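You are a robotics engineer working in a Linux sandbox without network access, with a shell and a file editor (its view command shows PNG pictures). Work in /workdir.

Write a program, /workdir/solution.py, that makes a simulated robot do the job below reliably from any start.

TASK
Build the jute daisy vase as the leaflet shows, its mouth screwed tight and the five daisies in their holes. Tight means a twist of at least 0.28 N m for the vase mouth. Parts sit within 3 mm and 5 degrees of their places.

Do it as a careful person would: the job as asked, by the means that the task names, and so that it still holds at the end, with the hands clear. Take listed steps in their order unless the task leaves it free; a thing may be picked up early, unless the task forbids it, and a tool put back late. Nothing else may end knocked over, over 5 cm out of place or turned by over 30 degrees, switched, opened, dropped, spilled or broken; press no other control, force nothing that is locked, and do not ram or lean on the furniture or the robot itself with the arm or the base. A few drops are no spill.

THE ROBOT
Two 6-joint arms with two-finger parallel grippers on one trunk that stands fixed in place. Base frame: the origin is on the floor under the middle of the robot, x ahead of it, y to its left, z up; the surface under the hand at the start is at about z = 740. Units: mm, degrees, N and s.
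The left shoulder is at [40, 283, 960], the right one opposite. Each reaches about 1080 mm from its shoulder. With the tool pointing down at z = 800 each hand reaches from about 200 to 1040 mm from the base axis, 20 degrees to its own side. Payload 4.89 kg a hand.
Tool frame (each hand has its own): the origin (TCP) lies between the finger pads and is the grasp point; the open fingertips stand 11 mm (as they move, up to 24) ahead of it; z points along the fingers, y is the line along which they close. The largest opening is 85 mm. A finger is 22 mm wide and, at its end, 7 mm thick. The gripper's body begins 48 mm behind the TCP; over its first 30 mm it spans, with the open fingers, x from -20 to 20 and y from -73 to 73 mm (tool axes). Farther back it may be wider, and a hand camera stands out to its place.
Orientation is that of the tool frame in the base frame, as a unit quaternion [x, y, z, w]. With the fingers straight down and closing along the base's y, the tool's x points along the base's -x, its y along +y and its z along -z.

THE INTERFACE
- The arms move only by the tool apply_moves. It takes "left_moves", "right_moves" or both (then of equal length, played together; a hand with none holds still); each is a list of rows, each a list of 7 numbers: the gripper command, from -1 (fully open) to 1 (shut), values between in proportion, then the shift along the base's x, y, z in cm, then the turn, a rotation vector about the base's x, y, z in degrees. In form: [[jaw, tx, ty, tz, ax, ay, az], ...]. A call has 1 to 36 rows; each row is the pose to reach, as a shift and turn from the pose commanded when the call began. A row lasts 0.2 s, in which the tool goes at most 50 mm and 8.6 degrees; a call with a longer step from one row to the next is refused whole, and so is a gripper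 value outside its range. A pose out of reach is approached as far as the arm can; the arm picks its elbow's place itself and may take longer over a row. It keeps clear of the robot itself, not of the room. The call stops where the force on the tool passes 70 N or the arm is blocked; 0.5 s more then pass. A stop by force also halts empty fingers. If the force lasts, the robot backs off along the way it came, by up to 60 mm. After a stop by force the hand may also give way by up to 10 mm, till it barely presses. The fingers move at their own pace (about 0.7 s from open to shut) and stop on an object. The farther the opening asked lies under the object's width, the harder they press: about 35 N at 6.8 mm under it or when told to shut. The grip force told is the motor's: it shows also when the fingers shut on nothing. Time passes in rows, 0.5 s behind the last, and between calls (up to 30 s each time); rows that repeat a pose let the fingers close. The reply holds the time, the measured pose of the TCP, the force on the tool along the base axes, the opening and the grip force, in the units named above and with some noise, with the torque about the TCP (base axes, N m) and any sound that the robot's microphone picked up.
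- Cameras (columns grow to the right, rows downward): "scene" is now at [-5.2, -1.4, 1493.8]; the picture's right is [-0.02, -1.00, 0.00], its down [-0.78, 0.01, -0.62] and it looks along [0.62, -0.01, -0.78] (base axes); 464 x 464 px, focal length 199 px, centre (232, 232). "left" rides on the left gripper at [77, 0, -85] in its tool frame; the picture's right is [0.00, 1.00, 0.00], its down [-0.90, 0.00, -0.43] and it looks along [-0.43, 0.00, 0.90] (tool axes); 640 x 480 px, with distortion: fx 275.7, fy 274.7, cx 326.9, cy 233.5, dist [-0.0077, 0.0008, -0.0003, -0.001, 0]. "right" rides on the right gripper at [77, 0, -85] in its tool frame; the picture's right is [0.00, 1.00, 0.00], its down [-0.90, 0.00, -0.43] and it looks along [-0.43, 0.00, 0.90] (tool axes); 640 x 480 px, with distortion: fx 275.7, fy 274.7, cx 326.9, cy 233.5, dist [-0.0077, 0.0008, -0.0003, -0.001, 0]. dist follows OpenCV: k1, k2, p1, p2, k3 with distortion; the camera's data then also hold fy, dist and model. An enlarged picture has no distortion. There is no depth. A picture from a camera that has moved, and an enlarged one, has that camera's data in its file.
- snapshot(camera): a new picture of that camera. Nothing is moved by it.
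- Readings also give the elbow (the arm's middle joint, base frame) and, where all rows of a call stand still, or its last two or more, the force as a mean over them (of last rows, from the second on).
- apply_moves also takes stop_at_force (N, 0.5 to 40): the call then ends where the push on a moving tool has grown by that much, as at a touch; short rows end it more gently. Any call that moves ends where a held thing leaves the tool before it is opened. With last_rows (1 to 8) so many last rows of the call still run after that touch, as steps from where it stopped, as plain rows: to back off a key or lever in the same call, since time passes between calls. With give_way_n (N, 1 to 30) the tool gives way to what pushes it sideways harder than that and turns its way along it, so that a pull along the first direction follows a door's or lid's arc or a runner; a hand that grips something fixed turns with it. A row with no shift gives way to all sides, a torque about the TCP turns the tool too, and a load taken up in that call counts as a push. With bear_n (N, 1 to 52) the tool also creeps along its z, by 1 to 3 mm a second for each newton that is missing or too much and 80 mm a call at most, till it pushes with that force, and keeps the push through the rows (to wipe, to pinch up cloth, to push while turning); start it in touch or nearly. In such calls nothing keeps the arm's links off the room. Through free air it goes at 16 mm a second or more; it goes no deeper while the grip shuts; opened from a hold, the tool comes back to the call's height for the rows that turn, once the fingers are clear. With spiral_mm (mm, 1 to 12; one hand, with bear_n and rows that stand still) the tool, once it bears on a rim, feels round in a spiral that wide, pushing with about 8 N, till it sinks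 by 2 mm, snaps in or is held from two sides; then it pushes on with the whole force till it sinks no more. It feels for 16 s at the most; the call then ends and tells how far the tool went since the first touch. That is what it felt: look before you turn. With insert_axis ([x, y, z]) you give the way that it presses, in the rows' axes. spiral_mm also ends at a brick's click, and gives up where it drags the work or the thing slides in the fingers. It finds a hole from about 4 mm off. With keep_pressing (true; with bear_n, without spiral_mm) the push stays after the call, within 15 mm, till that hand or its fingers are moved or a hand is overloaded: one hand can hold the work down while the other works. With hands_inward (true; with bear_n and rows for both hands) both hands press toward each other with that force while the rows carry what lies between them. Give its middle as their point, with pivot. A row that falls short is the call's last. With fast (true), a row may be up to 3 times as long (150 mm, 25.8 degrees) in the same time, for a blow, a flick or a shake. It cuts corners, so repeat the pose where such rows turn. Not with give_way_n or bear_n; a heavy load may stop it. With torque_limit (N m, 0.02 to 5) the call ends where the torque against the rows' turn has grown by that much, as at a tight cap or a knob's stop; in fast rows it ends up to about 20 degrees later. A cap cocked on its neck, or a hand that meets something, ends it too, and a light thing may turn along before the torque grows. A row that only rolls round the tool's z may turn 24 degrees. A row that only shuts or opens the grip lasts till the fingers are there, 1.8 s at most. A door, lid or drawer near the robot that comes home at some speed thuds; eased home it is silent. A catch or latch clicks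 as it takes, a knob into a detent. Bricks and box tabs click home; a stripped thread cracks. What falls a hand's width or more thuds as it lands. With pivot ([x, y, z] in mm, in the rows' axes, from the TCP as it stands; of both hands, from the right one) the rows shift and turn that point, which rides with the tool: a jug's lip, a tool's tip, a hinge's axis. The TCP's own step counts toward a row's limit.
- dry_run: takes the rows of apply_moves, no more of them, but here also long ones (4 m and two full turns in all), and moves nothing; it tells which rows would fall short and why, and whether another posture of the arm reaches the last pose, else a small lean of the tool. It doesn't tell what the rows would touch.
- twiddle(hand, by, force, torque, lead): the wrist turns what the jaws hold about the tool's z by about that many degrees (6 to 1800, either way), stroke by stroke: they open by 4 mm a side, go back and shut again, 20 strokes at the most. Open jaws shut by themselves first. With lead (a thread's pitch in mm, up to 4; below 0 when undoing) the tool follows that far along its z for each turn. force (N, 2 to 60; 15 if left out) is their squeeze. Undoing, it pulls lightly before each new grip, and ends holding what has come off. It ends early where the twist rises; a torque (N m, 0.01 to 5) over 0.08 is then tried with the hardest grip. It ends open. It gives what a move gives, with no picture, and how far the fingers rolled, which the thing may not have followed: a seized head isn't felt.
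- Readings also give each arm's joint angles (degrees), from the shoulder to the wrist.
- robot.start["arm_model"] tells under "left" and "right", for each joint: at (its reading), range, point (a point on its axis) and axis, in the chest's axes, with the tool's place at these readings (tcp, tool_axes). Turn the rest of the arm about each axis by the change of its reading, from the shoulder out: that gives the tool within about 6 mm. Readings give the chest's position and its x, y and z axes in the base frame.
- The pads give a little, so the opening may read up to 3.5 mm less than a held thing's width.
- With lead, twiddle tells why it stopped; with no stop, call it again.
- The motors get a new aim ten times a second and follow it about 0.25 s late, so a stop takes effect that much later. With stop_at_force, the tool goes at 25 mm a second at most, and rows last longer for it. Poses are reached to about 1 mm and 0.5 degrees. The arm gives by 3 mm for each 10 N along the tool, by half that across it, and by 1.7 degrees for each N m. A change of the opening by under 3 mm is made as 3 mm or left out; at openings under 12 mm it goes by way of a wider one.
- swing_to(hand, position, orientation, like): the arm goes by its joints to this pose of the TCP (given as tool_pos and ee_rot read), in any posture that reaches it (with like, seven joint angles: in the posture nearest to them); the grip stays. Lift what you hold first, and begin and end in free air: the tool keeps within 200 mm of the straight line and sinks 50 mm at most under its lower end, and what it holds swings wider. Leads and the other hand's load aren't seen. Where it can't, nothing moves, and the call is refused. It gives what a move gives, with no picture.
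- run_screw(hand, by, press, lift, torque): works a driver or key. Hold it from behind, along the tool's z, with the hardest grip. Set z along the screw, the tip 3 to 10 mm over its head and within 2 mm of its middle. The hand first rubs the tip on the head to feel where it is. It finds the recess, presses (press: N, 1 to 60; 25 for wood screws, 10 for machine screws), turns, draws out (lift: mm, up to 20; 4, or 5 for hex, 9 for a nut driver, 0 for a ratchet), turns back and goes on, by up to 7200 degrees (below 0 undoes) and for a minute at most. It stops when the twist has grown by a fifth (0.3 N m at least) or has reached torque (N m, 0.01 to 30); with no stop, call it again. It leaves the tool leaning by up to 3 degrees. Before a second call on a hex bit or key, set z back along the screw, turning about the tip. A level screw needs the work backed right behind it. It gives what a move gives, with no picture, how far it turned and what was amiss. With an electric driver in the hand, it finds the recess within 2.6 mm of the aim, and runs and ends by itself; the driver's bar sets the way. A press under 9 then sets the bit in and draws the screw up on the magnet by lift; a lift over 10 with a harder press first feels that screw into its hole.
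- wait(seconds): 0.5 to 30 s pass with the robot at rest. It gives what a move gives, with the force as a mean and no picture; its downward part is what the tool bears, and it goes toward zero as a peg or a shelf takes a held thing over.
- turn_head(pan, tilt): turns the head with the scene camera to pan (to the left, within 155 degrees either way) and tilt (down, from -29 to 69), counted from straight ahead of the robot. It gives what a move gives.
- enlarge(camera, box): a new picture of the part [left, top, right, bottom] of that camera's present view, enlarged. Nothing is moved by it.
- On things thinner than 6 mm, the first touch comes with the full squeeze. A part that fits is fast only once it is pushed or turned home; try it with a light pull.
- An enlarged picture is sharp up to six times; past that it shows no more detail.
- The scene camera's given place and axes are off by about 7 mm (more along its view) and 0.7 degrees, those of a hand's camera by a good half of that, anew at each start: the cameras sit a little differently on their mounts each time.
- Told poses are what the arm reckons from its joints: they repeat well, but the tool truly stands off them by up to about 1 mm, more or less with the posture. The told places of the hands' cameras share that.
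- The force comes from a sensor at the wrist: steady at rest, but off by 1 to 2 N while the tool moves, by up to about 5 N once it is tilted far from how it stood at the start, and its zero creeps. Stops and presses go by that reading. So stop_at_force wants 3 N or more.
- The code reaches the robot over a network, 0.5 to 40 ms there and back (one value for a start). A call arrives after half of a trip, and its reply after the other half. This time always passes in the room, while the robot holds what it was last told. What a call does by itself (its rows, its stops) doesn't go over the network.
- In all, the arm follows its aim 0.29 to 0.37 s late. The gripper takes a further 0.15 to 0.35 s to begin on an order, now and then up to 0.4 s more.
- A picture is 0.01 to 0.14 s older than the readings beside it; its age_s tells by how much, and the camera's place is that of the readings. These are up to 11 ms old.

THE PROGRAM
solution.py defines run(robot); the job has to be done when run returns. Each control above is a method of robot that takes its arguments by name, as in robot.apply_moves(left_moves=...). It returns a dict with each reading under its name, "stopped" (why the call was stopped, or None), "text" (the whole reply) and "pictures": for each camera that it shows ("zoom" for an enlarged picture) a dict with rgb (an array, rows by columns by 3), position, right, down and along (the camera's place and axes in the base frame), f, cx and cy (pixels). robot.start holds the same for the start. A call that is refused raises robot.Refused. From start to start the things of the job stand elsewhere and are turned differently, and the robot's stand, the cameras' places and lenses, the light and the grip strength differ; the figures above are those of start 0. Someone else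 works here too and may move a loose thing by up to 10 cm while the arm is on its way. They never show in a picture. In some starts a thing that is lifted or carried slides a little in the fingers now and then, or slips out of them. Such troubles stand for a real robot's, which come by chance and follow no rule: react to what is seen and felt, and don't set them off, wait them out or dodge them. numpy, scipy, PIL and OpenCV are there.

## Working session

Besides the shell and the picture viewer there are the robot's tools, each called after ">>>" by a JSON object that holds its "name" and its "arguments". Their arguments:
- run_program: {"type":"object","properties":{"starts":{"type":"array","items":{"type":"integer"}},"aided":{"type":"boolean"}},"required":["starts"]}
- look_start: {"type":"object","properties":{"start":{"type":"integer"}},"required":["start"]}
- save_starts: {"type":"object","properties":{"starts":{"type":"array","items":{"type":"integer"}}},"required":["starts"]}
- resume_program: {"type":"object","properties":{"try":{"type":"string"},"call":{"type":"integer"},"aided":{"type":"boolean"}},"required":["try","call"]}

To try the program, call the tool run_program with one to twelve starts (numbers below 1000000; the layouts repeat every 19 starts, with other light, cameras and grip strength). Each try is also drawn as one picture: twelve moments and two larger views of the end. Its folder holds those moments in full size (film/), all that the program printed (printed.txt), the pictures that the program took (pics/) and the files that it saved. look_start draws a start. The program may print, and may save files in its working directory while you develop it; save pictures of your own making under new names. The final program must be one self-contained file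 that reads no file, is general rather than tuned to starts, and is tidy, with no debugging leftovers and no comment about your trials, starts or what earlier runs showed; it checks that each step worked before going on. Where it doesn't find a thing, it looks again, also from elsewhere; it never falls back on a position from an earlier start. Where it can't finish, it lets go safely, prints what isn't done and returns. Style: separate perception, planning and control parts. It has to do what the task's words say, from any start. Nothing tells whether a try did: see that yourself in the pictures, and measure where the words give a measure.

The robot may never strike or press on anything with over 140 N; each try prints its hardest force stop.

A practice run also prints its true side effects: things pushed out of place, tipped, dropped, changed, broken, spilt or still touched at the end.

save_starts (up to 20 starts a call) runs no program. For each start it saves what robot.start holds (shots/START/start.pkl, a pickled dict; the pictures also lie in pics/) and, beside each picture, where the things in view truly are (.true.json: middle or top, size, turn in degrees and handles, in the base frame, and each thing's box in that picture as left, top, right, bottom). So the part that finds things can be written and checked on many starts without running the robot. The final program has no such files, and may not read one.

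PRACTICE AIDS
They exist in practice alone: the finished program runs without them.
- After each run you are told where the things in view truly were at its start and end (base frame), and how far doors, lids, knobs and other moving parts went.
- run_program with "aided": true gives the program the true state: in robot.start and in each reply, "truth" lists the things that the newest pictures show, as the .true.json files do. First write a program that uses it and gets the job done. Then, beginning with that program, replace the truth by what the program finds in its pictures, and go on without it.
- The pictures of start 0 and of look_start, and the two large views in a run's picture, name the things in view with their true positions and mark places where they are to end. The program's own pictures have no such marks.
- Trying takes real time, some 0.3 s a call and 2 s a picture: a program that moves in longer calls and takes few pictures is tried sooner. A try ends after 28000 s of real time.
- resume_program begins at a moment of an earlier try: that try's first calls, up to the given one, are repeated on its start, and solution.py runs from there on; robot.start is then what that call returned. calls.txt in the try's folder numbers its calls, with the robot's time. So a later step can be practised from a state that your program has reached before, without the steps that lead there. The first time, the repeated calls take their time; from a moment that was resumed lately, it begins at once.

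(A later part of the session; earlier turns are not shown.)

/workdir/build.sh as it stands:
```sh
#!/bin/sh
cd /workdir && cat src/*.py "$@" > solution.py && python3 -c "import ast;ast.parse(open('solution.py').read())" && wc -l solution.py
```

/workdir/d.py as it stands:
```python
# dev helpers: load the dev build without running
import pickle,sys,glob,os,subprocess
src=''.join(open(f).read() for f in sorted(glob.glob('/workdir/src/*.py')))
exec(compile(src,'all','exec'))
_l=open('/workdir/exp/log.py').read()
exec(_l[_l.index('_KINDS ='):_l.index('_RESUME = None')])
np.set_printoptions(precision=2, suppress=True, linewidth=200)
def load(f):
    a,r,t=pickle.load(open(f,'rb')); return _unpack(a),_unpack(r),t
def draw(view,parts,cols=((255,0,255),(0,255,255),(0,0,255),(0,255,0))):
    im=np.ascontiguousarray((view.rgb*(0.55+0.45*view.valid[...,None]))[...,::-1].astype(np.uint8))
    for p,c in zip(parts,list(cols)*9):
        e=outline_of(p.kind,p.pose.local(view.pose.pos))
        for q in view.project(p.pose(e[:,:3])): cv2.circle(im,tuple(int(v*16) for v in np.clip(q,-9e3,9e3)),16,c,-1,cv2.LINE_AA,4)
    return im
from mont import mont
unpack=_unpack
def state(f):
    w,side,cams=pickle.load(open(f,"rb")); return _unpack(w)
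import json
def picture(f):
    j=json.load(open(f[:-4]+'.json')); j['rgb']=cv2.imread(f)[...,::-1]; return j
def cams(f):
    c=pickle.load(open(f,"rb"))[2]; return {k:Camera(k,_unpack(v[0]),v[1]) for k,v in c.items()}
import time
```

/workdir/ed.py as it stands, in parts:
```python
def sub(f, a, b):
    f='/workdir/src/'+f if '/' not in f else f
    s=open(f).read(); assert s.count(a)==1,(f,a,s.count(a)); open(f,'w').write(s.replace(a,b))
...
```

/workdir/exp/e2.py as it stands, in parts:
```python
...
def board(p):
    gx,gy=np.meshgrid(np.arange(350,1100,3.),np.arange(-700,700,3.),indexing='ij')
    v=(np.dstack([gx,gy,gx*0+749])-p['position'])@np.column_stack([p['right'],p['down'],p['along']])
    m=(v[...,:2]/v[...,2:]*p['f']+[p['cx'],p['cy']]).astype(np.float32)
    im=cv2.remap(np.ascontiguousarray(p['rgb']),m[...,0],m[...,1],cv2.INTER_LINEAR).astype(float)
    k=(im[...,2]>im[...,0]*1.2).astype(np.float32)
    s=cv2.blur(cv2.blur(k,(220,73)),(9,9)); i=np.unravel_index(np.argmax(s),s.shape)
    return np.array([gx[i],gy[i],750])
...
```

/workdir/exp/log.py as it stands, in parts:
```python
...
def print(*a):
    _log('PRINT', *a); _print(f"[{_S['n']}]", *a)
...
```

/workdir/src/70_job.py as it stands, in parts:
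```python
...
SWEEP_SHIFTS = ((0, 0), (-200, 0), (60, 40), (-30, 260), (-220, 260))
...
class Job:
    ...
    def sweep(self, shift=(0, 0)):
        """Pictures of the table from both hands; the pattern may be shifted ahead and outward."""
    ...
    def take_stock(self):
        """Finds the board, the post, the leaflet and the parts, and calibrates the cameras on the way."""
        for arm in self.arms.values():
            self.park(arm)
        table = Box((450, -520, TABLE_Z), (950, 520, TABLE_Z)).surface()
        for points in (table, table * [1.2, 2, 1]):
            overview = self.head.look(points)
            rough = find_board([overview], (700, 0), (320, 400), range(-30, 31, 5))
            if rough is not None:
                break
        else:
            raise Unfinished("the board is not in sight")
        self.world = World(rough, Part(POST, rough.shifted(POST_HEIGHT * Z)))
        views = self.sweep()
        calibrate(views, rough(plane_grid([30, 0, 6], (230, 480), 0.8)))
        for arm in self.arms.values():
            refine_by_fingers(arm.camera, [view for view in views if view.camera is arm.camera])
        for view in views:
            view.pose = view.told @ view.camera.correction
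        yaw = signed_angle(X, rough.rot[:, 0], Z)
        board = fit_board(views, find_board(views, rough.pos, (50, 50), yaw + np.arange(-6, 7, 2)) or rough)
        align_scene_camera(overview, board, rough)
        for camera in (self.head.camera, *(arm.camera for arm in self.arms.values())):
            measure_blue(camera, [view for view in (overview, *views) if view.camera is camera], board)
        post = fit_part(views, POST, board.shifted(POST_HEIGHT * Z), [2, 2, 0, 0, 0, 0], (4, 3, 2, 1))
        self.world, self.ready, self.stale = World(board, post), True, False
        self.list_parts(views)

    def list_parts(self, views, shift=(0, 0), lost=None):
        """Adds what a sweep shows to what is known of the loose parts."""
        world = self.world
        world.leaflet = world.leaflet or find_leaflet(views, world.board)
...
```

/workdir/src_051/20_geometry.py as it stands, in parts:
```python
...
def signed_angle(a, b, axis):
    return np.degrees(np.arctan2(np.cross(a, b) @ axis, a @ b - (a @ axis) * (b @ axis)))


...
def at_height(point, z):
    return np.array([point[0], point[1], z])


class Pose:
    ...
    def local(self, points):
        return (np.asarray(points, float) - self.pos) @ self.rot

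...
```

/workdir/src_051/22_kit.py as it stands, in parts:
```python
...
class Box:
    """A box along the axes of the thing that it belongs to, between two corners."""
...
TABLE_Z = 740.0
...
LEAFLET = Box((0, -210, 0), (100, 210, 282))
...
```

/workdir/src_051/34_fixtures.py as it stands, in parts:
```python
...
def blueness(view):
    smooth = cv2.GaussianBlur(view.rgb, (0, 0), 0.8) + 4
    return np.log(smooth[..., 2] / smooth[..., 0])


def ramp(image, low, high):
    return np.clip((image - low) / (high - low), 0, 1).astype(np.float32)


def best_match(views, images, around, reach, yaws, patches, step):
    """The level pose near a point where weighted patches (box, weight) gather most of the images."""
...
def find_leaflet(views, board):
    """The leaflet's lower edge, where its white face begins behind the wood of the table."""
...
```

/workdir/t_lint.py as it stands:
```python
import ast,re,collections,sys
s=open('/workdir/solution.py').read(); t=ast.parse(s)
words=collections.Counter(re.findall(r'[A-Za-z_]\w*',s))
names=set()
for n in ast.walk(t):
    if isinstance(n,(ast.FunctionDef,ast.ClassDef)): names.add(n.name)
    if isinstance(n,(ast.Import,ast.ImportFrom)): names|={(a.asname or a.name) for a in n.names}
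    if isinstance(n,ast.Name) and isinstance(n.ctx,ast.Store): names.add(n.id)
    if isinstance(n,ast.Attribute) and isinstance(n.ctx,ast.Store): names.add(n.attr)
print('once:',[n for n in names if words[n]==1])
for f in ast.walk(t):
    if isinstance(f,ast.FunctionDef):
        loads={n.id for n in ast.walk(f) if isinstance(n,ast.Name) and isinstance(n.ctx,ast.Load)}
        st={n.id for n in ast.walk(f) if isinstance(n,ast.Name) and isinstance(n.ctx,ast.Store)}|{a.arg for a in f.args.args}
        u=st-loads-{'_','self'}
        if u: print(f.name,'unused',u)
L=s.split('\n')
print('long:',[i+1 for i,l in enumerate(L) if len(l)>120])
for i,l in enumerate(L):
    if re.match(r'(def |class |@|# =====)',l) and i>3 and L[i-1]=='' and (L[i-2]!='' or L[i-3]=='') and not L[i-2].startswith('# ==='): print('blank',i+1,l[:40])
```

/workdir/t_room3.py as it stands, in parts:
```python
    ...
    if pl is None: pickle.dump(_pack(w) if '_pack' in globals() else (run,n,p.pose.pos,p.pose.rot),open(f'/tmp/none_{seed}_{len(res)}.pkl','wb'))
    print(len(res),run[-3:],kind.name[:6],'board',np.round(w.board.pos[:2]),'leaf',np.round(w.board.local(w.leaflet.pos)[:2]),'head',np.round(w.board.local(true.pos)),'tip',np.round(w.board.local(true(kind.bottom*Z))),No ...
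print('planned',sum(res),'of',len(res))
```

```bash
cd /workdir && export OMP_NUM_THREADS=1 && cat > t_leaf.py <<'E'
from d import *
import re
for run in sorted(glob.glob('runs/04[5-9]_start*')+glob.glob('runs/050_start*'),key=lambda r:int(r.split('start')[1])%19):
    fs=sorted(glob.glob(run+'/s*.pkl'))
    if not fs: continue
    w=state(fs[0]); n=int(run.split('start')[1])
    print(n%19,n,np.round(w.board.pos[:2]),None if w.leaflet is None else np.round(w.board.local(w.leaflet.pos)[:2]), 'end', state(fs[-1]).leaflet is not None)
E
python t_leaf.py | awk '{printf "%s | ", $0; if (NR%3==0) print ""}'; cat src/34_fixtures.py | sed -n 45,80p
```

```text
0 323 [674.  55.] [173. 123.] end True | 0 342 [675.  56.] [174. 126.] end True | 0 361 [675.  55.] [174. 126.] end True | 
1 324 [725.  56.] [192.  42.] end True | 1 343 [725.  56.] [193.  46.] end True | 1 362 [726.  55.] [192.  42.] end True | 
2 344 [774.  54.] [198. -20.] end True | 2 325 [774.  55.] [198. -20.] end True | 2 363 [775.  55.] [198. -20.] end True | 
3 345 [626. -45.] [181.  -9.] end True | 3 326 [624. -45.] [181. -12.] end True | 3 364 [623. -45.] [180.  -9.] end True | 
4 327 [624. 105.] [189. -31.] end True | 4 346 [624. 106.] [190. -31.] end True | 4 308 [625. 105.] [189. -30.] end True | 
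4 365 [623. 105.] [191. -28.] end True | 5 347 [774. 105.] [187. -58.] end True | 5 328 [774. 105.] [188. -58.] end True | 
5 366 [775. 105.] [187. -58.] end True | 6 348 [675. 155.] [188.  74.] end True | 6 329 [675. 155.] [187.  71.] end True | 
6 367 [675. 155.] [188.  75.] end True | 7 349 [725.   5.] [181.  -6.] end True | 7 311 [724.   5.] [180.  -6.] end True | 
7 330 [724.   7.] [181.  -6.] end True | 7 368 [725.   6.] [181.  -6.] end True | 8 312 [775. 105.] [166. -53.] end True | 
8 331 [774. 106.] [165. -52.] end True | 8 350 [774. 107.] [166. -53.] end True | 8 369 [774. 105.] [166. -52.] end True | 
9 313 [674.  55.] [192. -62.] end True | 9 351 [675.  56.] [191. -62.] end True | 9 332 [675.  56.] [192. -62.] end True | 
9 370 [674.  55.] [192. -62.] end True | 10 352 [725.  55.] [154.  -1.] end True | 10 314 [725.  55.] [155.  -1.] end True | 
10 333 [723.  56.] [156.  -1.] end True | 10 371 [724.  57.] [155.  -1.] end True | 11 353 [624.  55.] [191.  36.] end True | 
11 315 [626.  55.] [191.  36.] end True | 11 334 [624.  54.] [191.  36.] end True | 11 372 [625.  55.] [191.  36.] end True | 
12 354 [725. 105.] [156.   2.] end True | 12 316 [725. 105.] [155.   2.] end True | 12 335 [724. 106.] [156.   2.] end True | 
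12 373 [724. 104.] [155.   2.] end True | 13 355 [774. 154.] [186. -19.] end True | 13 336 [774. 154.] [185. -19.] end True | 
13 317 [773. 155.] [185. -19.] end True | 13 336 [774. 155.] [186. -19.] end True | 14 337 [725. -46.] [179. -27.] end True | 
14 318 [725. -45.] [180. -27.] end True | 14 356 [724. -44.] None end False | 15 357 [725.  55.] [180.  26.] end True | 
15 338 [725.  55.] [181.  26.] end True | 15 319 [725.  55.] [181.  26.] end True | 16 320 [624.   5.] None end False | 
16 339 [625.   5.] [192. 100.] end True | 16 358 [624.   5.] [191.  97.] end True | 16 301 [624.   6.] [191. 100.] end True | 
17 321 [725. 155.] [ 166. -104.] end True | 17 340 [724. 156.] [ 164. -101.] end True | 17 321 [725. 155.] [ 166. -104.] end True | 
17 359 [723. 155.] [ 165. -101.] end True | 18 360 [775.  56.] [187.   5.] end True | 18 322 [775.  56.] [187.   2.] end True | 
18 341 [776.  55.] [187.   2.] end True | def find_board(views, around, reach, yaws):
    grown = Box(np.subtract(BOARD.low, 25), np.add(BOARD.high, 25))
    table = plane_grid(at_height(around, TABLE_Z), (300, 500), 10.0)
    pose, score = best_match(views, [bluer_than_wood(view, table) for view in views], at_height(around, BOARD_Z),
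                             reach, yaws, [(BOARD, 4.0), (grown, -4.0)], 4.0)
    return pose if score > 0.2 else None


def fit_board(views, start):
    return fit_pose(views, board_outline, start, [6, 6, 0, 0, 0, 2], (10, 6, 4, 2, 1.5))[0]


def measure_blue(camera, views, board):
    points = board(plane_grid(np.zeros(3), (100, 320), 5.0))
    colours = np.vstack([view.sample(view.rgb, points)[view.sees(points)] for view in views])
    camera.blue = np.median(np.log(colours + 4), 0)


def find_leaflet(views, board):
    """The leaflet's lower edge, where its white face begins behind the wood of the table."""
    half = LEAFLET.high[1]
    patches = [(Box((2, -half, -1), (12, half, 1)), 1.0), (Box((-14, -half, -1), (-2, half, 1)), -1.0),
               (Box((2, half + 5, -1), (12, half + 35, 1)), -0.15),
               (Box((2, -half - 35, -1), (12, -half - 5, 1)), -0.15)]
    levels = [view.camera.blue[2] - view.camera.blue[0] for view in views]
    images = [ramp(blueness(view), level - 0.75, level - 0.5) for view, level in zip(views, levels)]
    pose, score = best_match(views, images, at_height(board([230, 0, 0]), TABLE_Z), (105, 260),
                             np.arange(-24, 25, 1.0), patches, 3.0)
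    if score < 0.3:
        return None
    lower_edge = line_edge([0, -half + 10, 0], [0, half - 10, 0], X, np.array([0, 0, 1.0]), 40)
    return fit_pose(views, lambda eye: lower_edge, pose, [3, 0, 0, 0, 0, 1], (5, 3, 2))[0]
```

```bash
cd /workdir && export OMP_NUM_THREADS=1 && sed -n 1,44p src/34_fixtures.py && cat mont.py && cat > t_leaf2.py <<'E'
from d import *
ims=[]
for run in ('runs/049_start356','runs/045_start320'):
    a,r,t=load(sorted(glob.glob(run+'/d*find_parts*.pkl'))[0])
    views,w=a[0],a[1]
    print([ (x['name'],x['centre'],x['yaw']) for x in t if 'leaf' in x['name']])
    for v in views:
        level=v.camera.blue[2]-v.camera.blue[0]
        im=ramp(blueness(v),level-0.75,level-0.5)
        print(v.camera.name,np.exp(v.camera.blue),level)
    for k in (1,2,5,6):
        v=views[k]; level=v.camera.blue[2]-v.camera.blue[0]
        ims.append(cv2.resize(v.rgb[...,::-1].astype(np.uint8),(320,240)))
    for k in (1,2,5,6):
        v=views[k]; level=v.camera.blue[2]-v.camera.blue[0]
        im=ramp(blueness(v),level-0.75,level-0.5)*v.valid
        ims.append(cv2.resize(np.dstack([im*255]*3).astype(np.uint8),(320,240)))
cv2.imwrite('/tmp/leaf.png',np.vstack([np.hstack(ims[k:k+4]) for k in range(0,16,4)]))
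E
python t_leaf2.py
```

```text
# ======================================================================================
# Perception: the board, the vase's foot and the leaflet
# ======================================================================================

def blueness(view):
    smooth = cv2.GaussianBlur(view.rgb, (0, 0), 0.8) + 4
    return np.log(smooth[..., 2] / smooth[..., 0])


def ramp(image, low, high):
    return np.clip((image - low) / (high - low), 0, 1).astype(np.float32)


def best_match(views, images, around, reach, yaws, patches, step):
    """The level pose near a point where weighted patches (box, weight) gather most of the images."""
    best, best_score = None, -np.inf
    span = np.max([np.abs([box.low, box.high]) for box, _ in patches], (0, 1))[:2]
    cells = plane_grid(np.zeros(3), np.ceil(span / step) * step, step)
    inside = [box.distance(cells) <= 0 for box, _ in patches]
    kernel = sum(mask * weight / mask.sum() for mask, (_, weight) in zip(inside, patches)).astype(np.float32)
    for yaw in yaws:
        points = Pose(around, turn(Z, yaw))(plane_grid(np.zeros(3), span + reach + step, step))
        scores = cv2.matchTemplate(seen_mean(views, images, points).astype(np.float32), kernel, cv2.TM_CCORR)
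        row, col = np.unravel_index(np.argmax(scores), scores.shape)
        if scores[row, col] > best_score:
            best_score = scores[row, col]
            best = Pose(points[row + kernel.shape[0] // 2, col + kernel.shape[1] // 2], turn(Z, yaw))
    return best, best_score


def board_outline(eye):
    """The edges of the board's top that stand clear against the table."""
    corners = np.array([[x, y, 0] for x, y in ((-1, -1), (1, -1), (1, 1), (-1, 1))]) * BOARD.high
    return np.vstack([line_edge(a, b, unit(a + b), np.array([0.5, 0, -0.5]), int(norm(b - a) / 11))
                      for a, b in zip(corners, np.roll(corners, 1, 0)) if (eye - a) @ (a + b) < 0])


def bluer_than_wood(view, table):
    """How clearly the pixels stand out from the table's wood, whatever the camera's colour cast."""
    image, shown = blueness(view), table[view.sees(table)]
    wood = np.percentile(view.sample(image, shown) if len(shown) else image, 25)
    return ramp(image, wood + 0.33, wood + 0.7)


import sys,cv2,numpy as np
def mont(files,cols,out,scale=1.0,label=True):
    ims=[cv2.imread(f) if isinstance(f,str) else f for f in files]
    h=max(i.shape[0] for i in ims); w=max(i.shape[1] for i in ims)
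    rows=(len(ims)+cols-1)//cols
    M=np.zeros((rows*h,cols*w,3),np.uint8)
    for k,i in enumerate(ims):
        i=i.copy()
        if label and isinstance(files[k],str): cv2.putText(i,files[k].replace('runs/','').replace('/pics','')[-32:],(3,14),0,0.5,(0,255,255),1)
        M[k//cols*h:k//cols*h+i.shape[0],k%cols*w:k%cols*w+i.shape[1]]=i
    if scale!=1: M=cv2.resize(M,None,fx=scale,fy=scale,interpolation=cv2.INTER_AREA)
    cv2.imwrite(out,M)
if __name__=='__main__':
    mont(sys.argv[4:],int(sys.argv[2]),sys.argv[1],float(sys.argv[3]))
[('vase leaflet', [998.0, -80.0, 873.0], -95.0)]
left [140.52 150.81 157.28] 0.11271715
left [140.52 150.81 157.28] 0.11271715
left [140.52 150.81 157.28] 0.11271715
left [140.52 150.81 157.28] 0.11271715
right [131.77 138.84 152.57] 0.14651537
right [131.77 138.84 152.57] 0.14651537
right [131.77 138.84 152.57] 0.14651537
right [131.77 138.84 152.57] 0.14651537
[('vase leaflet', [909.0, 93.0, 873.0], -96.0)]
left [106.73 123.57 150.29] 0.3422022
left [106.73 123.57 150.29] 0.3422022
left [106.73 123.57 150.29] 0.3422022
left [106.73 123.57 150.29] 0.3422022
right [100.95 117.3  141.48] 0.3374915
right [100.95 117.3  141.48] 0.3374915
right [100.95 117.3  141.48] 0.3374915
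right [100.95 117.3  141.48] 0.3374915
```

View /tmp/leaf.png

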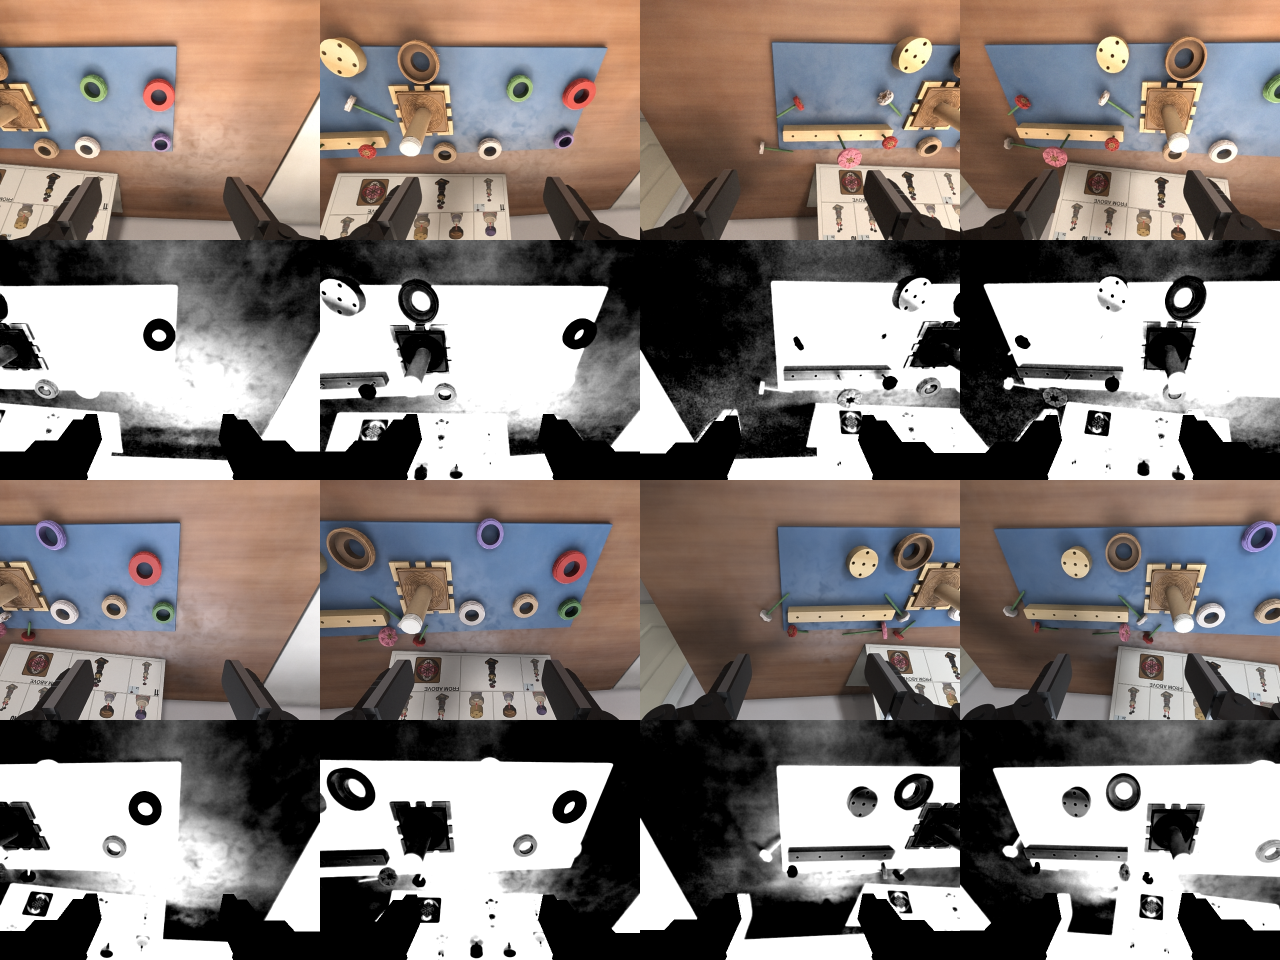

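```bash
cd /workdir && export OMP_NUM_THREADS=1 && cat > t_leaf3.py <<'E'
from d import *
half = LEAFLET.high[1]
patches = [(Box((2, -half, -1), (12, half, 1)), 1.0), (Box((-14, -half, -1), (-2, half, 1)), -1.0),
           (Box((2, half + 5, -1), (12, half + 35, 1)), -0.15),
           (Box((2, -half - 35, -1), (12, -half - 5, 1)), -0.15)]
runs=sorted(glob.glob('runs/04[2-9]_start*')+glob.glob('runs/050_start*'))[int(sys.argv[1])::2]
for run in runs:
    fs=sorted(glob.glob(run+'/d*find_parts*.pkl'))
    if not fs: continue
    a,r,t=load(fs[0]); views,w=a[0],a[1]; board=w.board
    levels = [view.camera.blue[2] - view.camera.blue[0] for view in views]
    out=[]; t0=time.time()
    for under in (0.75,0.6,0.45):
        images = [ramp(blueness(view), level - under, level - under+0.25) for view, level in zip(views, levels)]
        pose, score = best_match(views, images, at_height(board([230, 0, 0]), TABLE_Z), (105, 260), np.arange(-24, 25, 1.0), patches, 3.0)
        q=board.local(pose.pos); out.append(f'{score:.2f} {q[0]:4.0f} {q[1]:4.0f}')
    print(f"{int(run.split('start')[1])%19:2d}",run[-3:],' | '.join(out),f'{time.time()-t0:.0f}s',flush=True)
E
(timeout 570 python t_leaf3.py 0 > /tmp/a1.txt & timeout 570 python t_leaf3.py 1 > /tmp/a2.txt; wait); cat /tmp/a1.txt /tmp/a2.txt | sort -n
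```

```text
 0 323 0.96  171  124 | 0.77  174  123 | 0.23  176  114 2s
 0 342 0.94  171  127 | 0.77  174  123 | 0.24  176  120 2s
 0 361 0.71  171  127 | 0.74  174  126 | 0.19  173  120 2s
 1 324 0.86  190   42 | 0.70  190   46 | 0.19  193   52 2s
 1 343 0.85  190   46 | 0.71  193   46 | 0.18  193   49 2s
 1 362 0.82  190   42 | 0.86  190   46 | 0.45  193   49 2s
 2 325 0.58  194  -19 | 0.82  197  -20 | 0.44  197  -20 2s
 2 344 0.85  197  -20 | 0.64  197  -20 | 0.13  199  -20 2s
 2 363 0.80  197  -20 | 0.62  197  -20 | 0.13  200  -17 2s
 3 326 0.88  179  -11 | 0.61  182  -12 | 0.13   79 -239 2s
 3 345 0.87  179   -9 | 0.71  182   -9 | 0.20  182  -12 2s
 3 364 0.83  179   -9 | 0.78  179   -9 | 0.24  182   -9 2s
 4 308 0.63  186  -30 | 0.86  189  -30 | 0.66  189  -30 2s
 4 327 0.88  186  -30 | 0.64  189  -31 | 0.11  192  -31 2s
 4 346 0.79  186  -30 | 0.77  189  -31 | 0.23  192  -28 2s
 4 365 0.47  187  -27 | 0.81  189  -28 | 0.56  189  -31 2s
 5 328 0.75  185  -58 | 0.53  188  -58 | 0.11   79 -239 2s
 5 347 0.79  185  -58 | 0.82  187  -55 | 0.39  188  -55 2s
 5 366 0.74  185  -58 | 0.60  187  -54 | 0.12  188  -61 2s
 6 329 0.63  185   71 | 0.90  187   75 | 0.52  188   73 2s
 6 348 0.87  186   74 | 0.83  189   74 | 0.27  189   74 2s
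 6 367 0.65  187   75 | 0.79  187   75 | 0.29  189   74 2s
 7 311 0.67  177   -7 | 0.89  180   -6 | 0.57  180   -6 2s
 7 330 0.73  177   -6 | 0.82  180   -6 | 0.30  180   -3 2s
 7 349 0.95  180   -6 | 0.84  180   -6 | 0.31  180   -6 2s
 7 368 0.76  177   -7 | 0.88  180   -6 | 0.40  180   -6 2s
 8 312 0.73  163  -53 | 0.80  165  -52 | 0.27  165  -52 2s
 8 331 0.87  165  -52 | 0.69  165  -52 | 0.16  168  -52 2s
 8 350 0.82  163  -53 | 0.81  165  -52 | 0.30  166  -53 2s
 8 369 0.78  165  -52 | 0.81  165  -49 | 0.35  165  -49 2s
 9 313 0.92  190  -62 | 0.74  191  -62 | 0.21  193  -62 2s
 9 332 0.96  190  -62 | 0.70  190  -62 | 0.16  193  -59 2s
 9 351 0.94  190  -62 | 0.86  190  -59 | 0.33  193  -56 2s
 9 370 0.65  190  -62 | 0.61  193  -59 | 0.10   63  229 2s
10 314 0.86  153   -1 | 0.63  153   -1 | 0.12  156    2 2s
10 333 0.72  153   -1 | 0.84  156   -1 | 0.39  156   -1 2s
10 352 0.90  153   -1 | 0.55  153   -1 | 0.04   79 -239 2s
10 371 0.85  153   -1 | 0.79  156   -1 | 0.34  156   -1 2s
11 315 0.92  187   36 | 0.88  190   36 | 0.41  193   36 2s
11 334 0.89  190   36 | 0.74  190   36 | 0.18  193   36 2s
11 353 0.94  190   36 | 0.73  190   36 | 0.19  193   39 2s
11 372 0.87  190   36 | 0.76  190   36 | 0.21  193   36 2s
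12 316 0.82  153    2 | 0.79  156   -1 | 0.33  156   -1 2s
12 335 0.85  153    2 | 0.74  156   -1 | 0.23  156   -1 2s
12 354 0.46  153    2 | 0.61  156    2 | 0.14  159    2 2s
12 373 0.85  153    2 | 0.68  156    2 | 0.20  156    2 2s
13 317 0.82  182  -19 | 0.72  185  -19 | 0.22  188  -15 2s
13 336 0.84  185  -19 | 0.54  185  -19 | 0.10   79 -239 2s
13 336 0.84  185  -19 | 0.54  185  -19 | 0.11   79 -239 2s
13 355 0.76  185  -19 | 0.75  185  -19 | 0.41  187  -18 2s
14 318 0.91  178  -27 | 0.67  181  -27 | 0.14  181  -24 2s
14 337 0.95  177  -27 | 0.57  180  -27 | 0.07   79 -239 2s
14 356 0.30  177  -27 | 0.78  180  -27 | 0.49  180  -27 2s
15 319 0.91  178   26 | 0.62  181   26 | 0.10   83 -242 2s
15 338 0.82  178   26 | 0.78  181   26 | 0.26  181   29 2s
15 357 0.94  178   26 | 0.74  178   26 | 0.20  181   29 2s
16 301 0.88  190  100 | 0.86  190  100 | 0.31  193   99 2s
16 320 0.18  190  100 | 0.56  190  100 | 0.23  194  102 2s
16 339 0.86  187  100 | 0.77  190  100 | 0.21  193   96 2s
16 358 0.86  187   97 | 0.89  190  100 | 0.35  190   97 2s
17 321 0.59  164 -104 | 0.93  163 -101 | 0.70  165 -100 2s
17 321 0.61  164 -104 | 0.93  163 -101 | 0.68  165 -100 2s
17 340 0.82  163 -101 | 0.73  163 -101 | 0.20  166  -98 2s
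17 359 0.92  164 -101 | 0.71  165 -100 | 0.14  167 -101 2s
18 322 0.88  183    2 | 0.90  186    2 | 0.36  186    2 2s
18 341 0.93  186    2 | 0.82  186    5 | 0.25  189    5 2s
18 360 0.82  186    5 | 0.83  186    5 | 0.30  190    9 2s
```

```bash
cd /workdir && export OMP_NUM_THREADS=1 && python - <<'E'
from ed import sub
sub('src/34_fixtures.py','''    levels = [view.camera.blue[2] - view.camera.blue[0] for view in views]
    images = [ramp(blueness(view), level - 0.75, level - 0.5) for view, level in zip(views, levels)]
    pose, score = best_match(views, images, at_height(board([230, 0, 0]), TABLE_Z), (105, 260),
                             np.arange(-24, 25, 1.0), patches, 3.0)
''','''    images = [blueness(view) - view.camera.blue[2] + view.camera.blue[0] for view in views]
    matches = [best_match(views, [ramp(image, level, level + 0.25) for image in images],
                          at_height(board([230, 0, 0]), TABLE_Z), (105, 260), np.arange(-24, 25, 1.0), patches, 3.0)
               for level in (-0.75, -0.6, -0.45)]   # a sheen on the wood takes away from its colour
    pose, score = max(matches, key=lambda match: match[1])
''')
sub('src/70_job.py','''        self.list_parts(views)

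''','''        self.list_parts(views)
        if self.world.leaflet is None:
            self.list_parts(self.sweep(SWEEP_SHIFTS[1]), SWEEP_SHIFTS[1])

''')
E
./build.sh && python t_lint.py && python - <<'E'
from d import *
for run in ('runs/049_start356','runs/045_start320','runs/050_start365','runs/049_start354','runs/049_start352'):
    a,r,t=load(sorted(glob.glob(run+'/d*find_parts*.pkl'))[0]); l=find_leaflet(a[0],a[1].board); print(run,a[1].board.local(l.pos),signed_angle(X,l.rot[:,0],Z))
E
sed -i "s/'leaf',np.round(w.board.local(w.leaflet.pos)\[:2\]),//" t_room3.py
(timeout 540 python t_room3.py 3 130 > /tmp/a1.txt & timeout 540 python t_room3.py 4 130 > /tmp/a2.txt; wait); wc -l /tmp/a1.txt /tmp/a2.txt; grep -H "None\|planned" /tmp/a1.txt /tmp/a2.txt
```

```text
2424 solution.py
once: ['__call__', '__matmul__']
long: []
runs/049_start356 [180.74 -26.82  -9.  ] -4.739390214599891
runs/045_start320 [191.64  99.64  -9.  ] -5.943121495612461
runs/050_start365 [190.59 -27.74  -9.  ] -5.07506382644578
runs/049_start354 [156.18   2.08  -9.  ] -0.07296176657351
runs/049_start352 [153.91  -0.92  -9.  ] -0.1645778979029218
  131 /tmp/a1.txt
  131 /tmp/a2.txt
  262 total
/tmp/a1.txt:planned 130 of 130
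/tmp/a2.txt:123 355 cream  board [774. 154.] head [ 13. -86.  10.] tip [ 13. -86.   0.] None 0.6
/tmp/a2.txt:planned 129 of 130
```

```bash
cd /workdir && ./build.sh && python t_lint.py && cp solution.py final_053.py
```

```text
2424 solution.py
once: ['__matmul__', '__call__']
long: []
```

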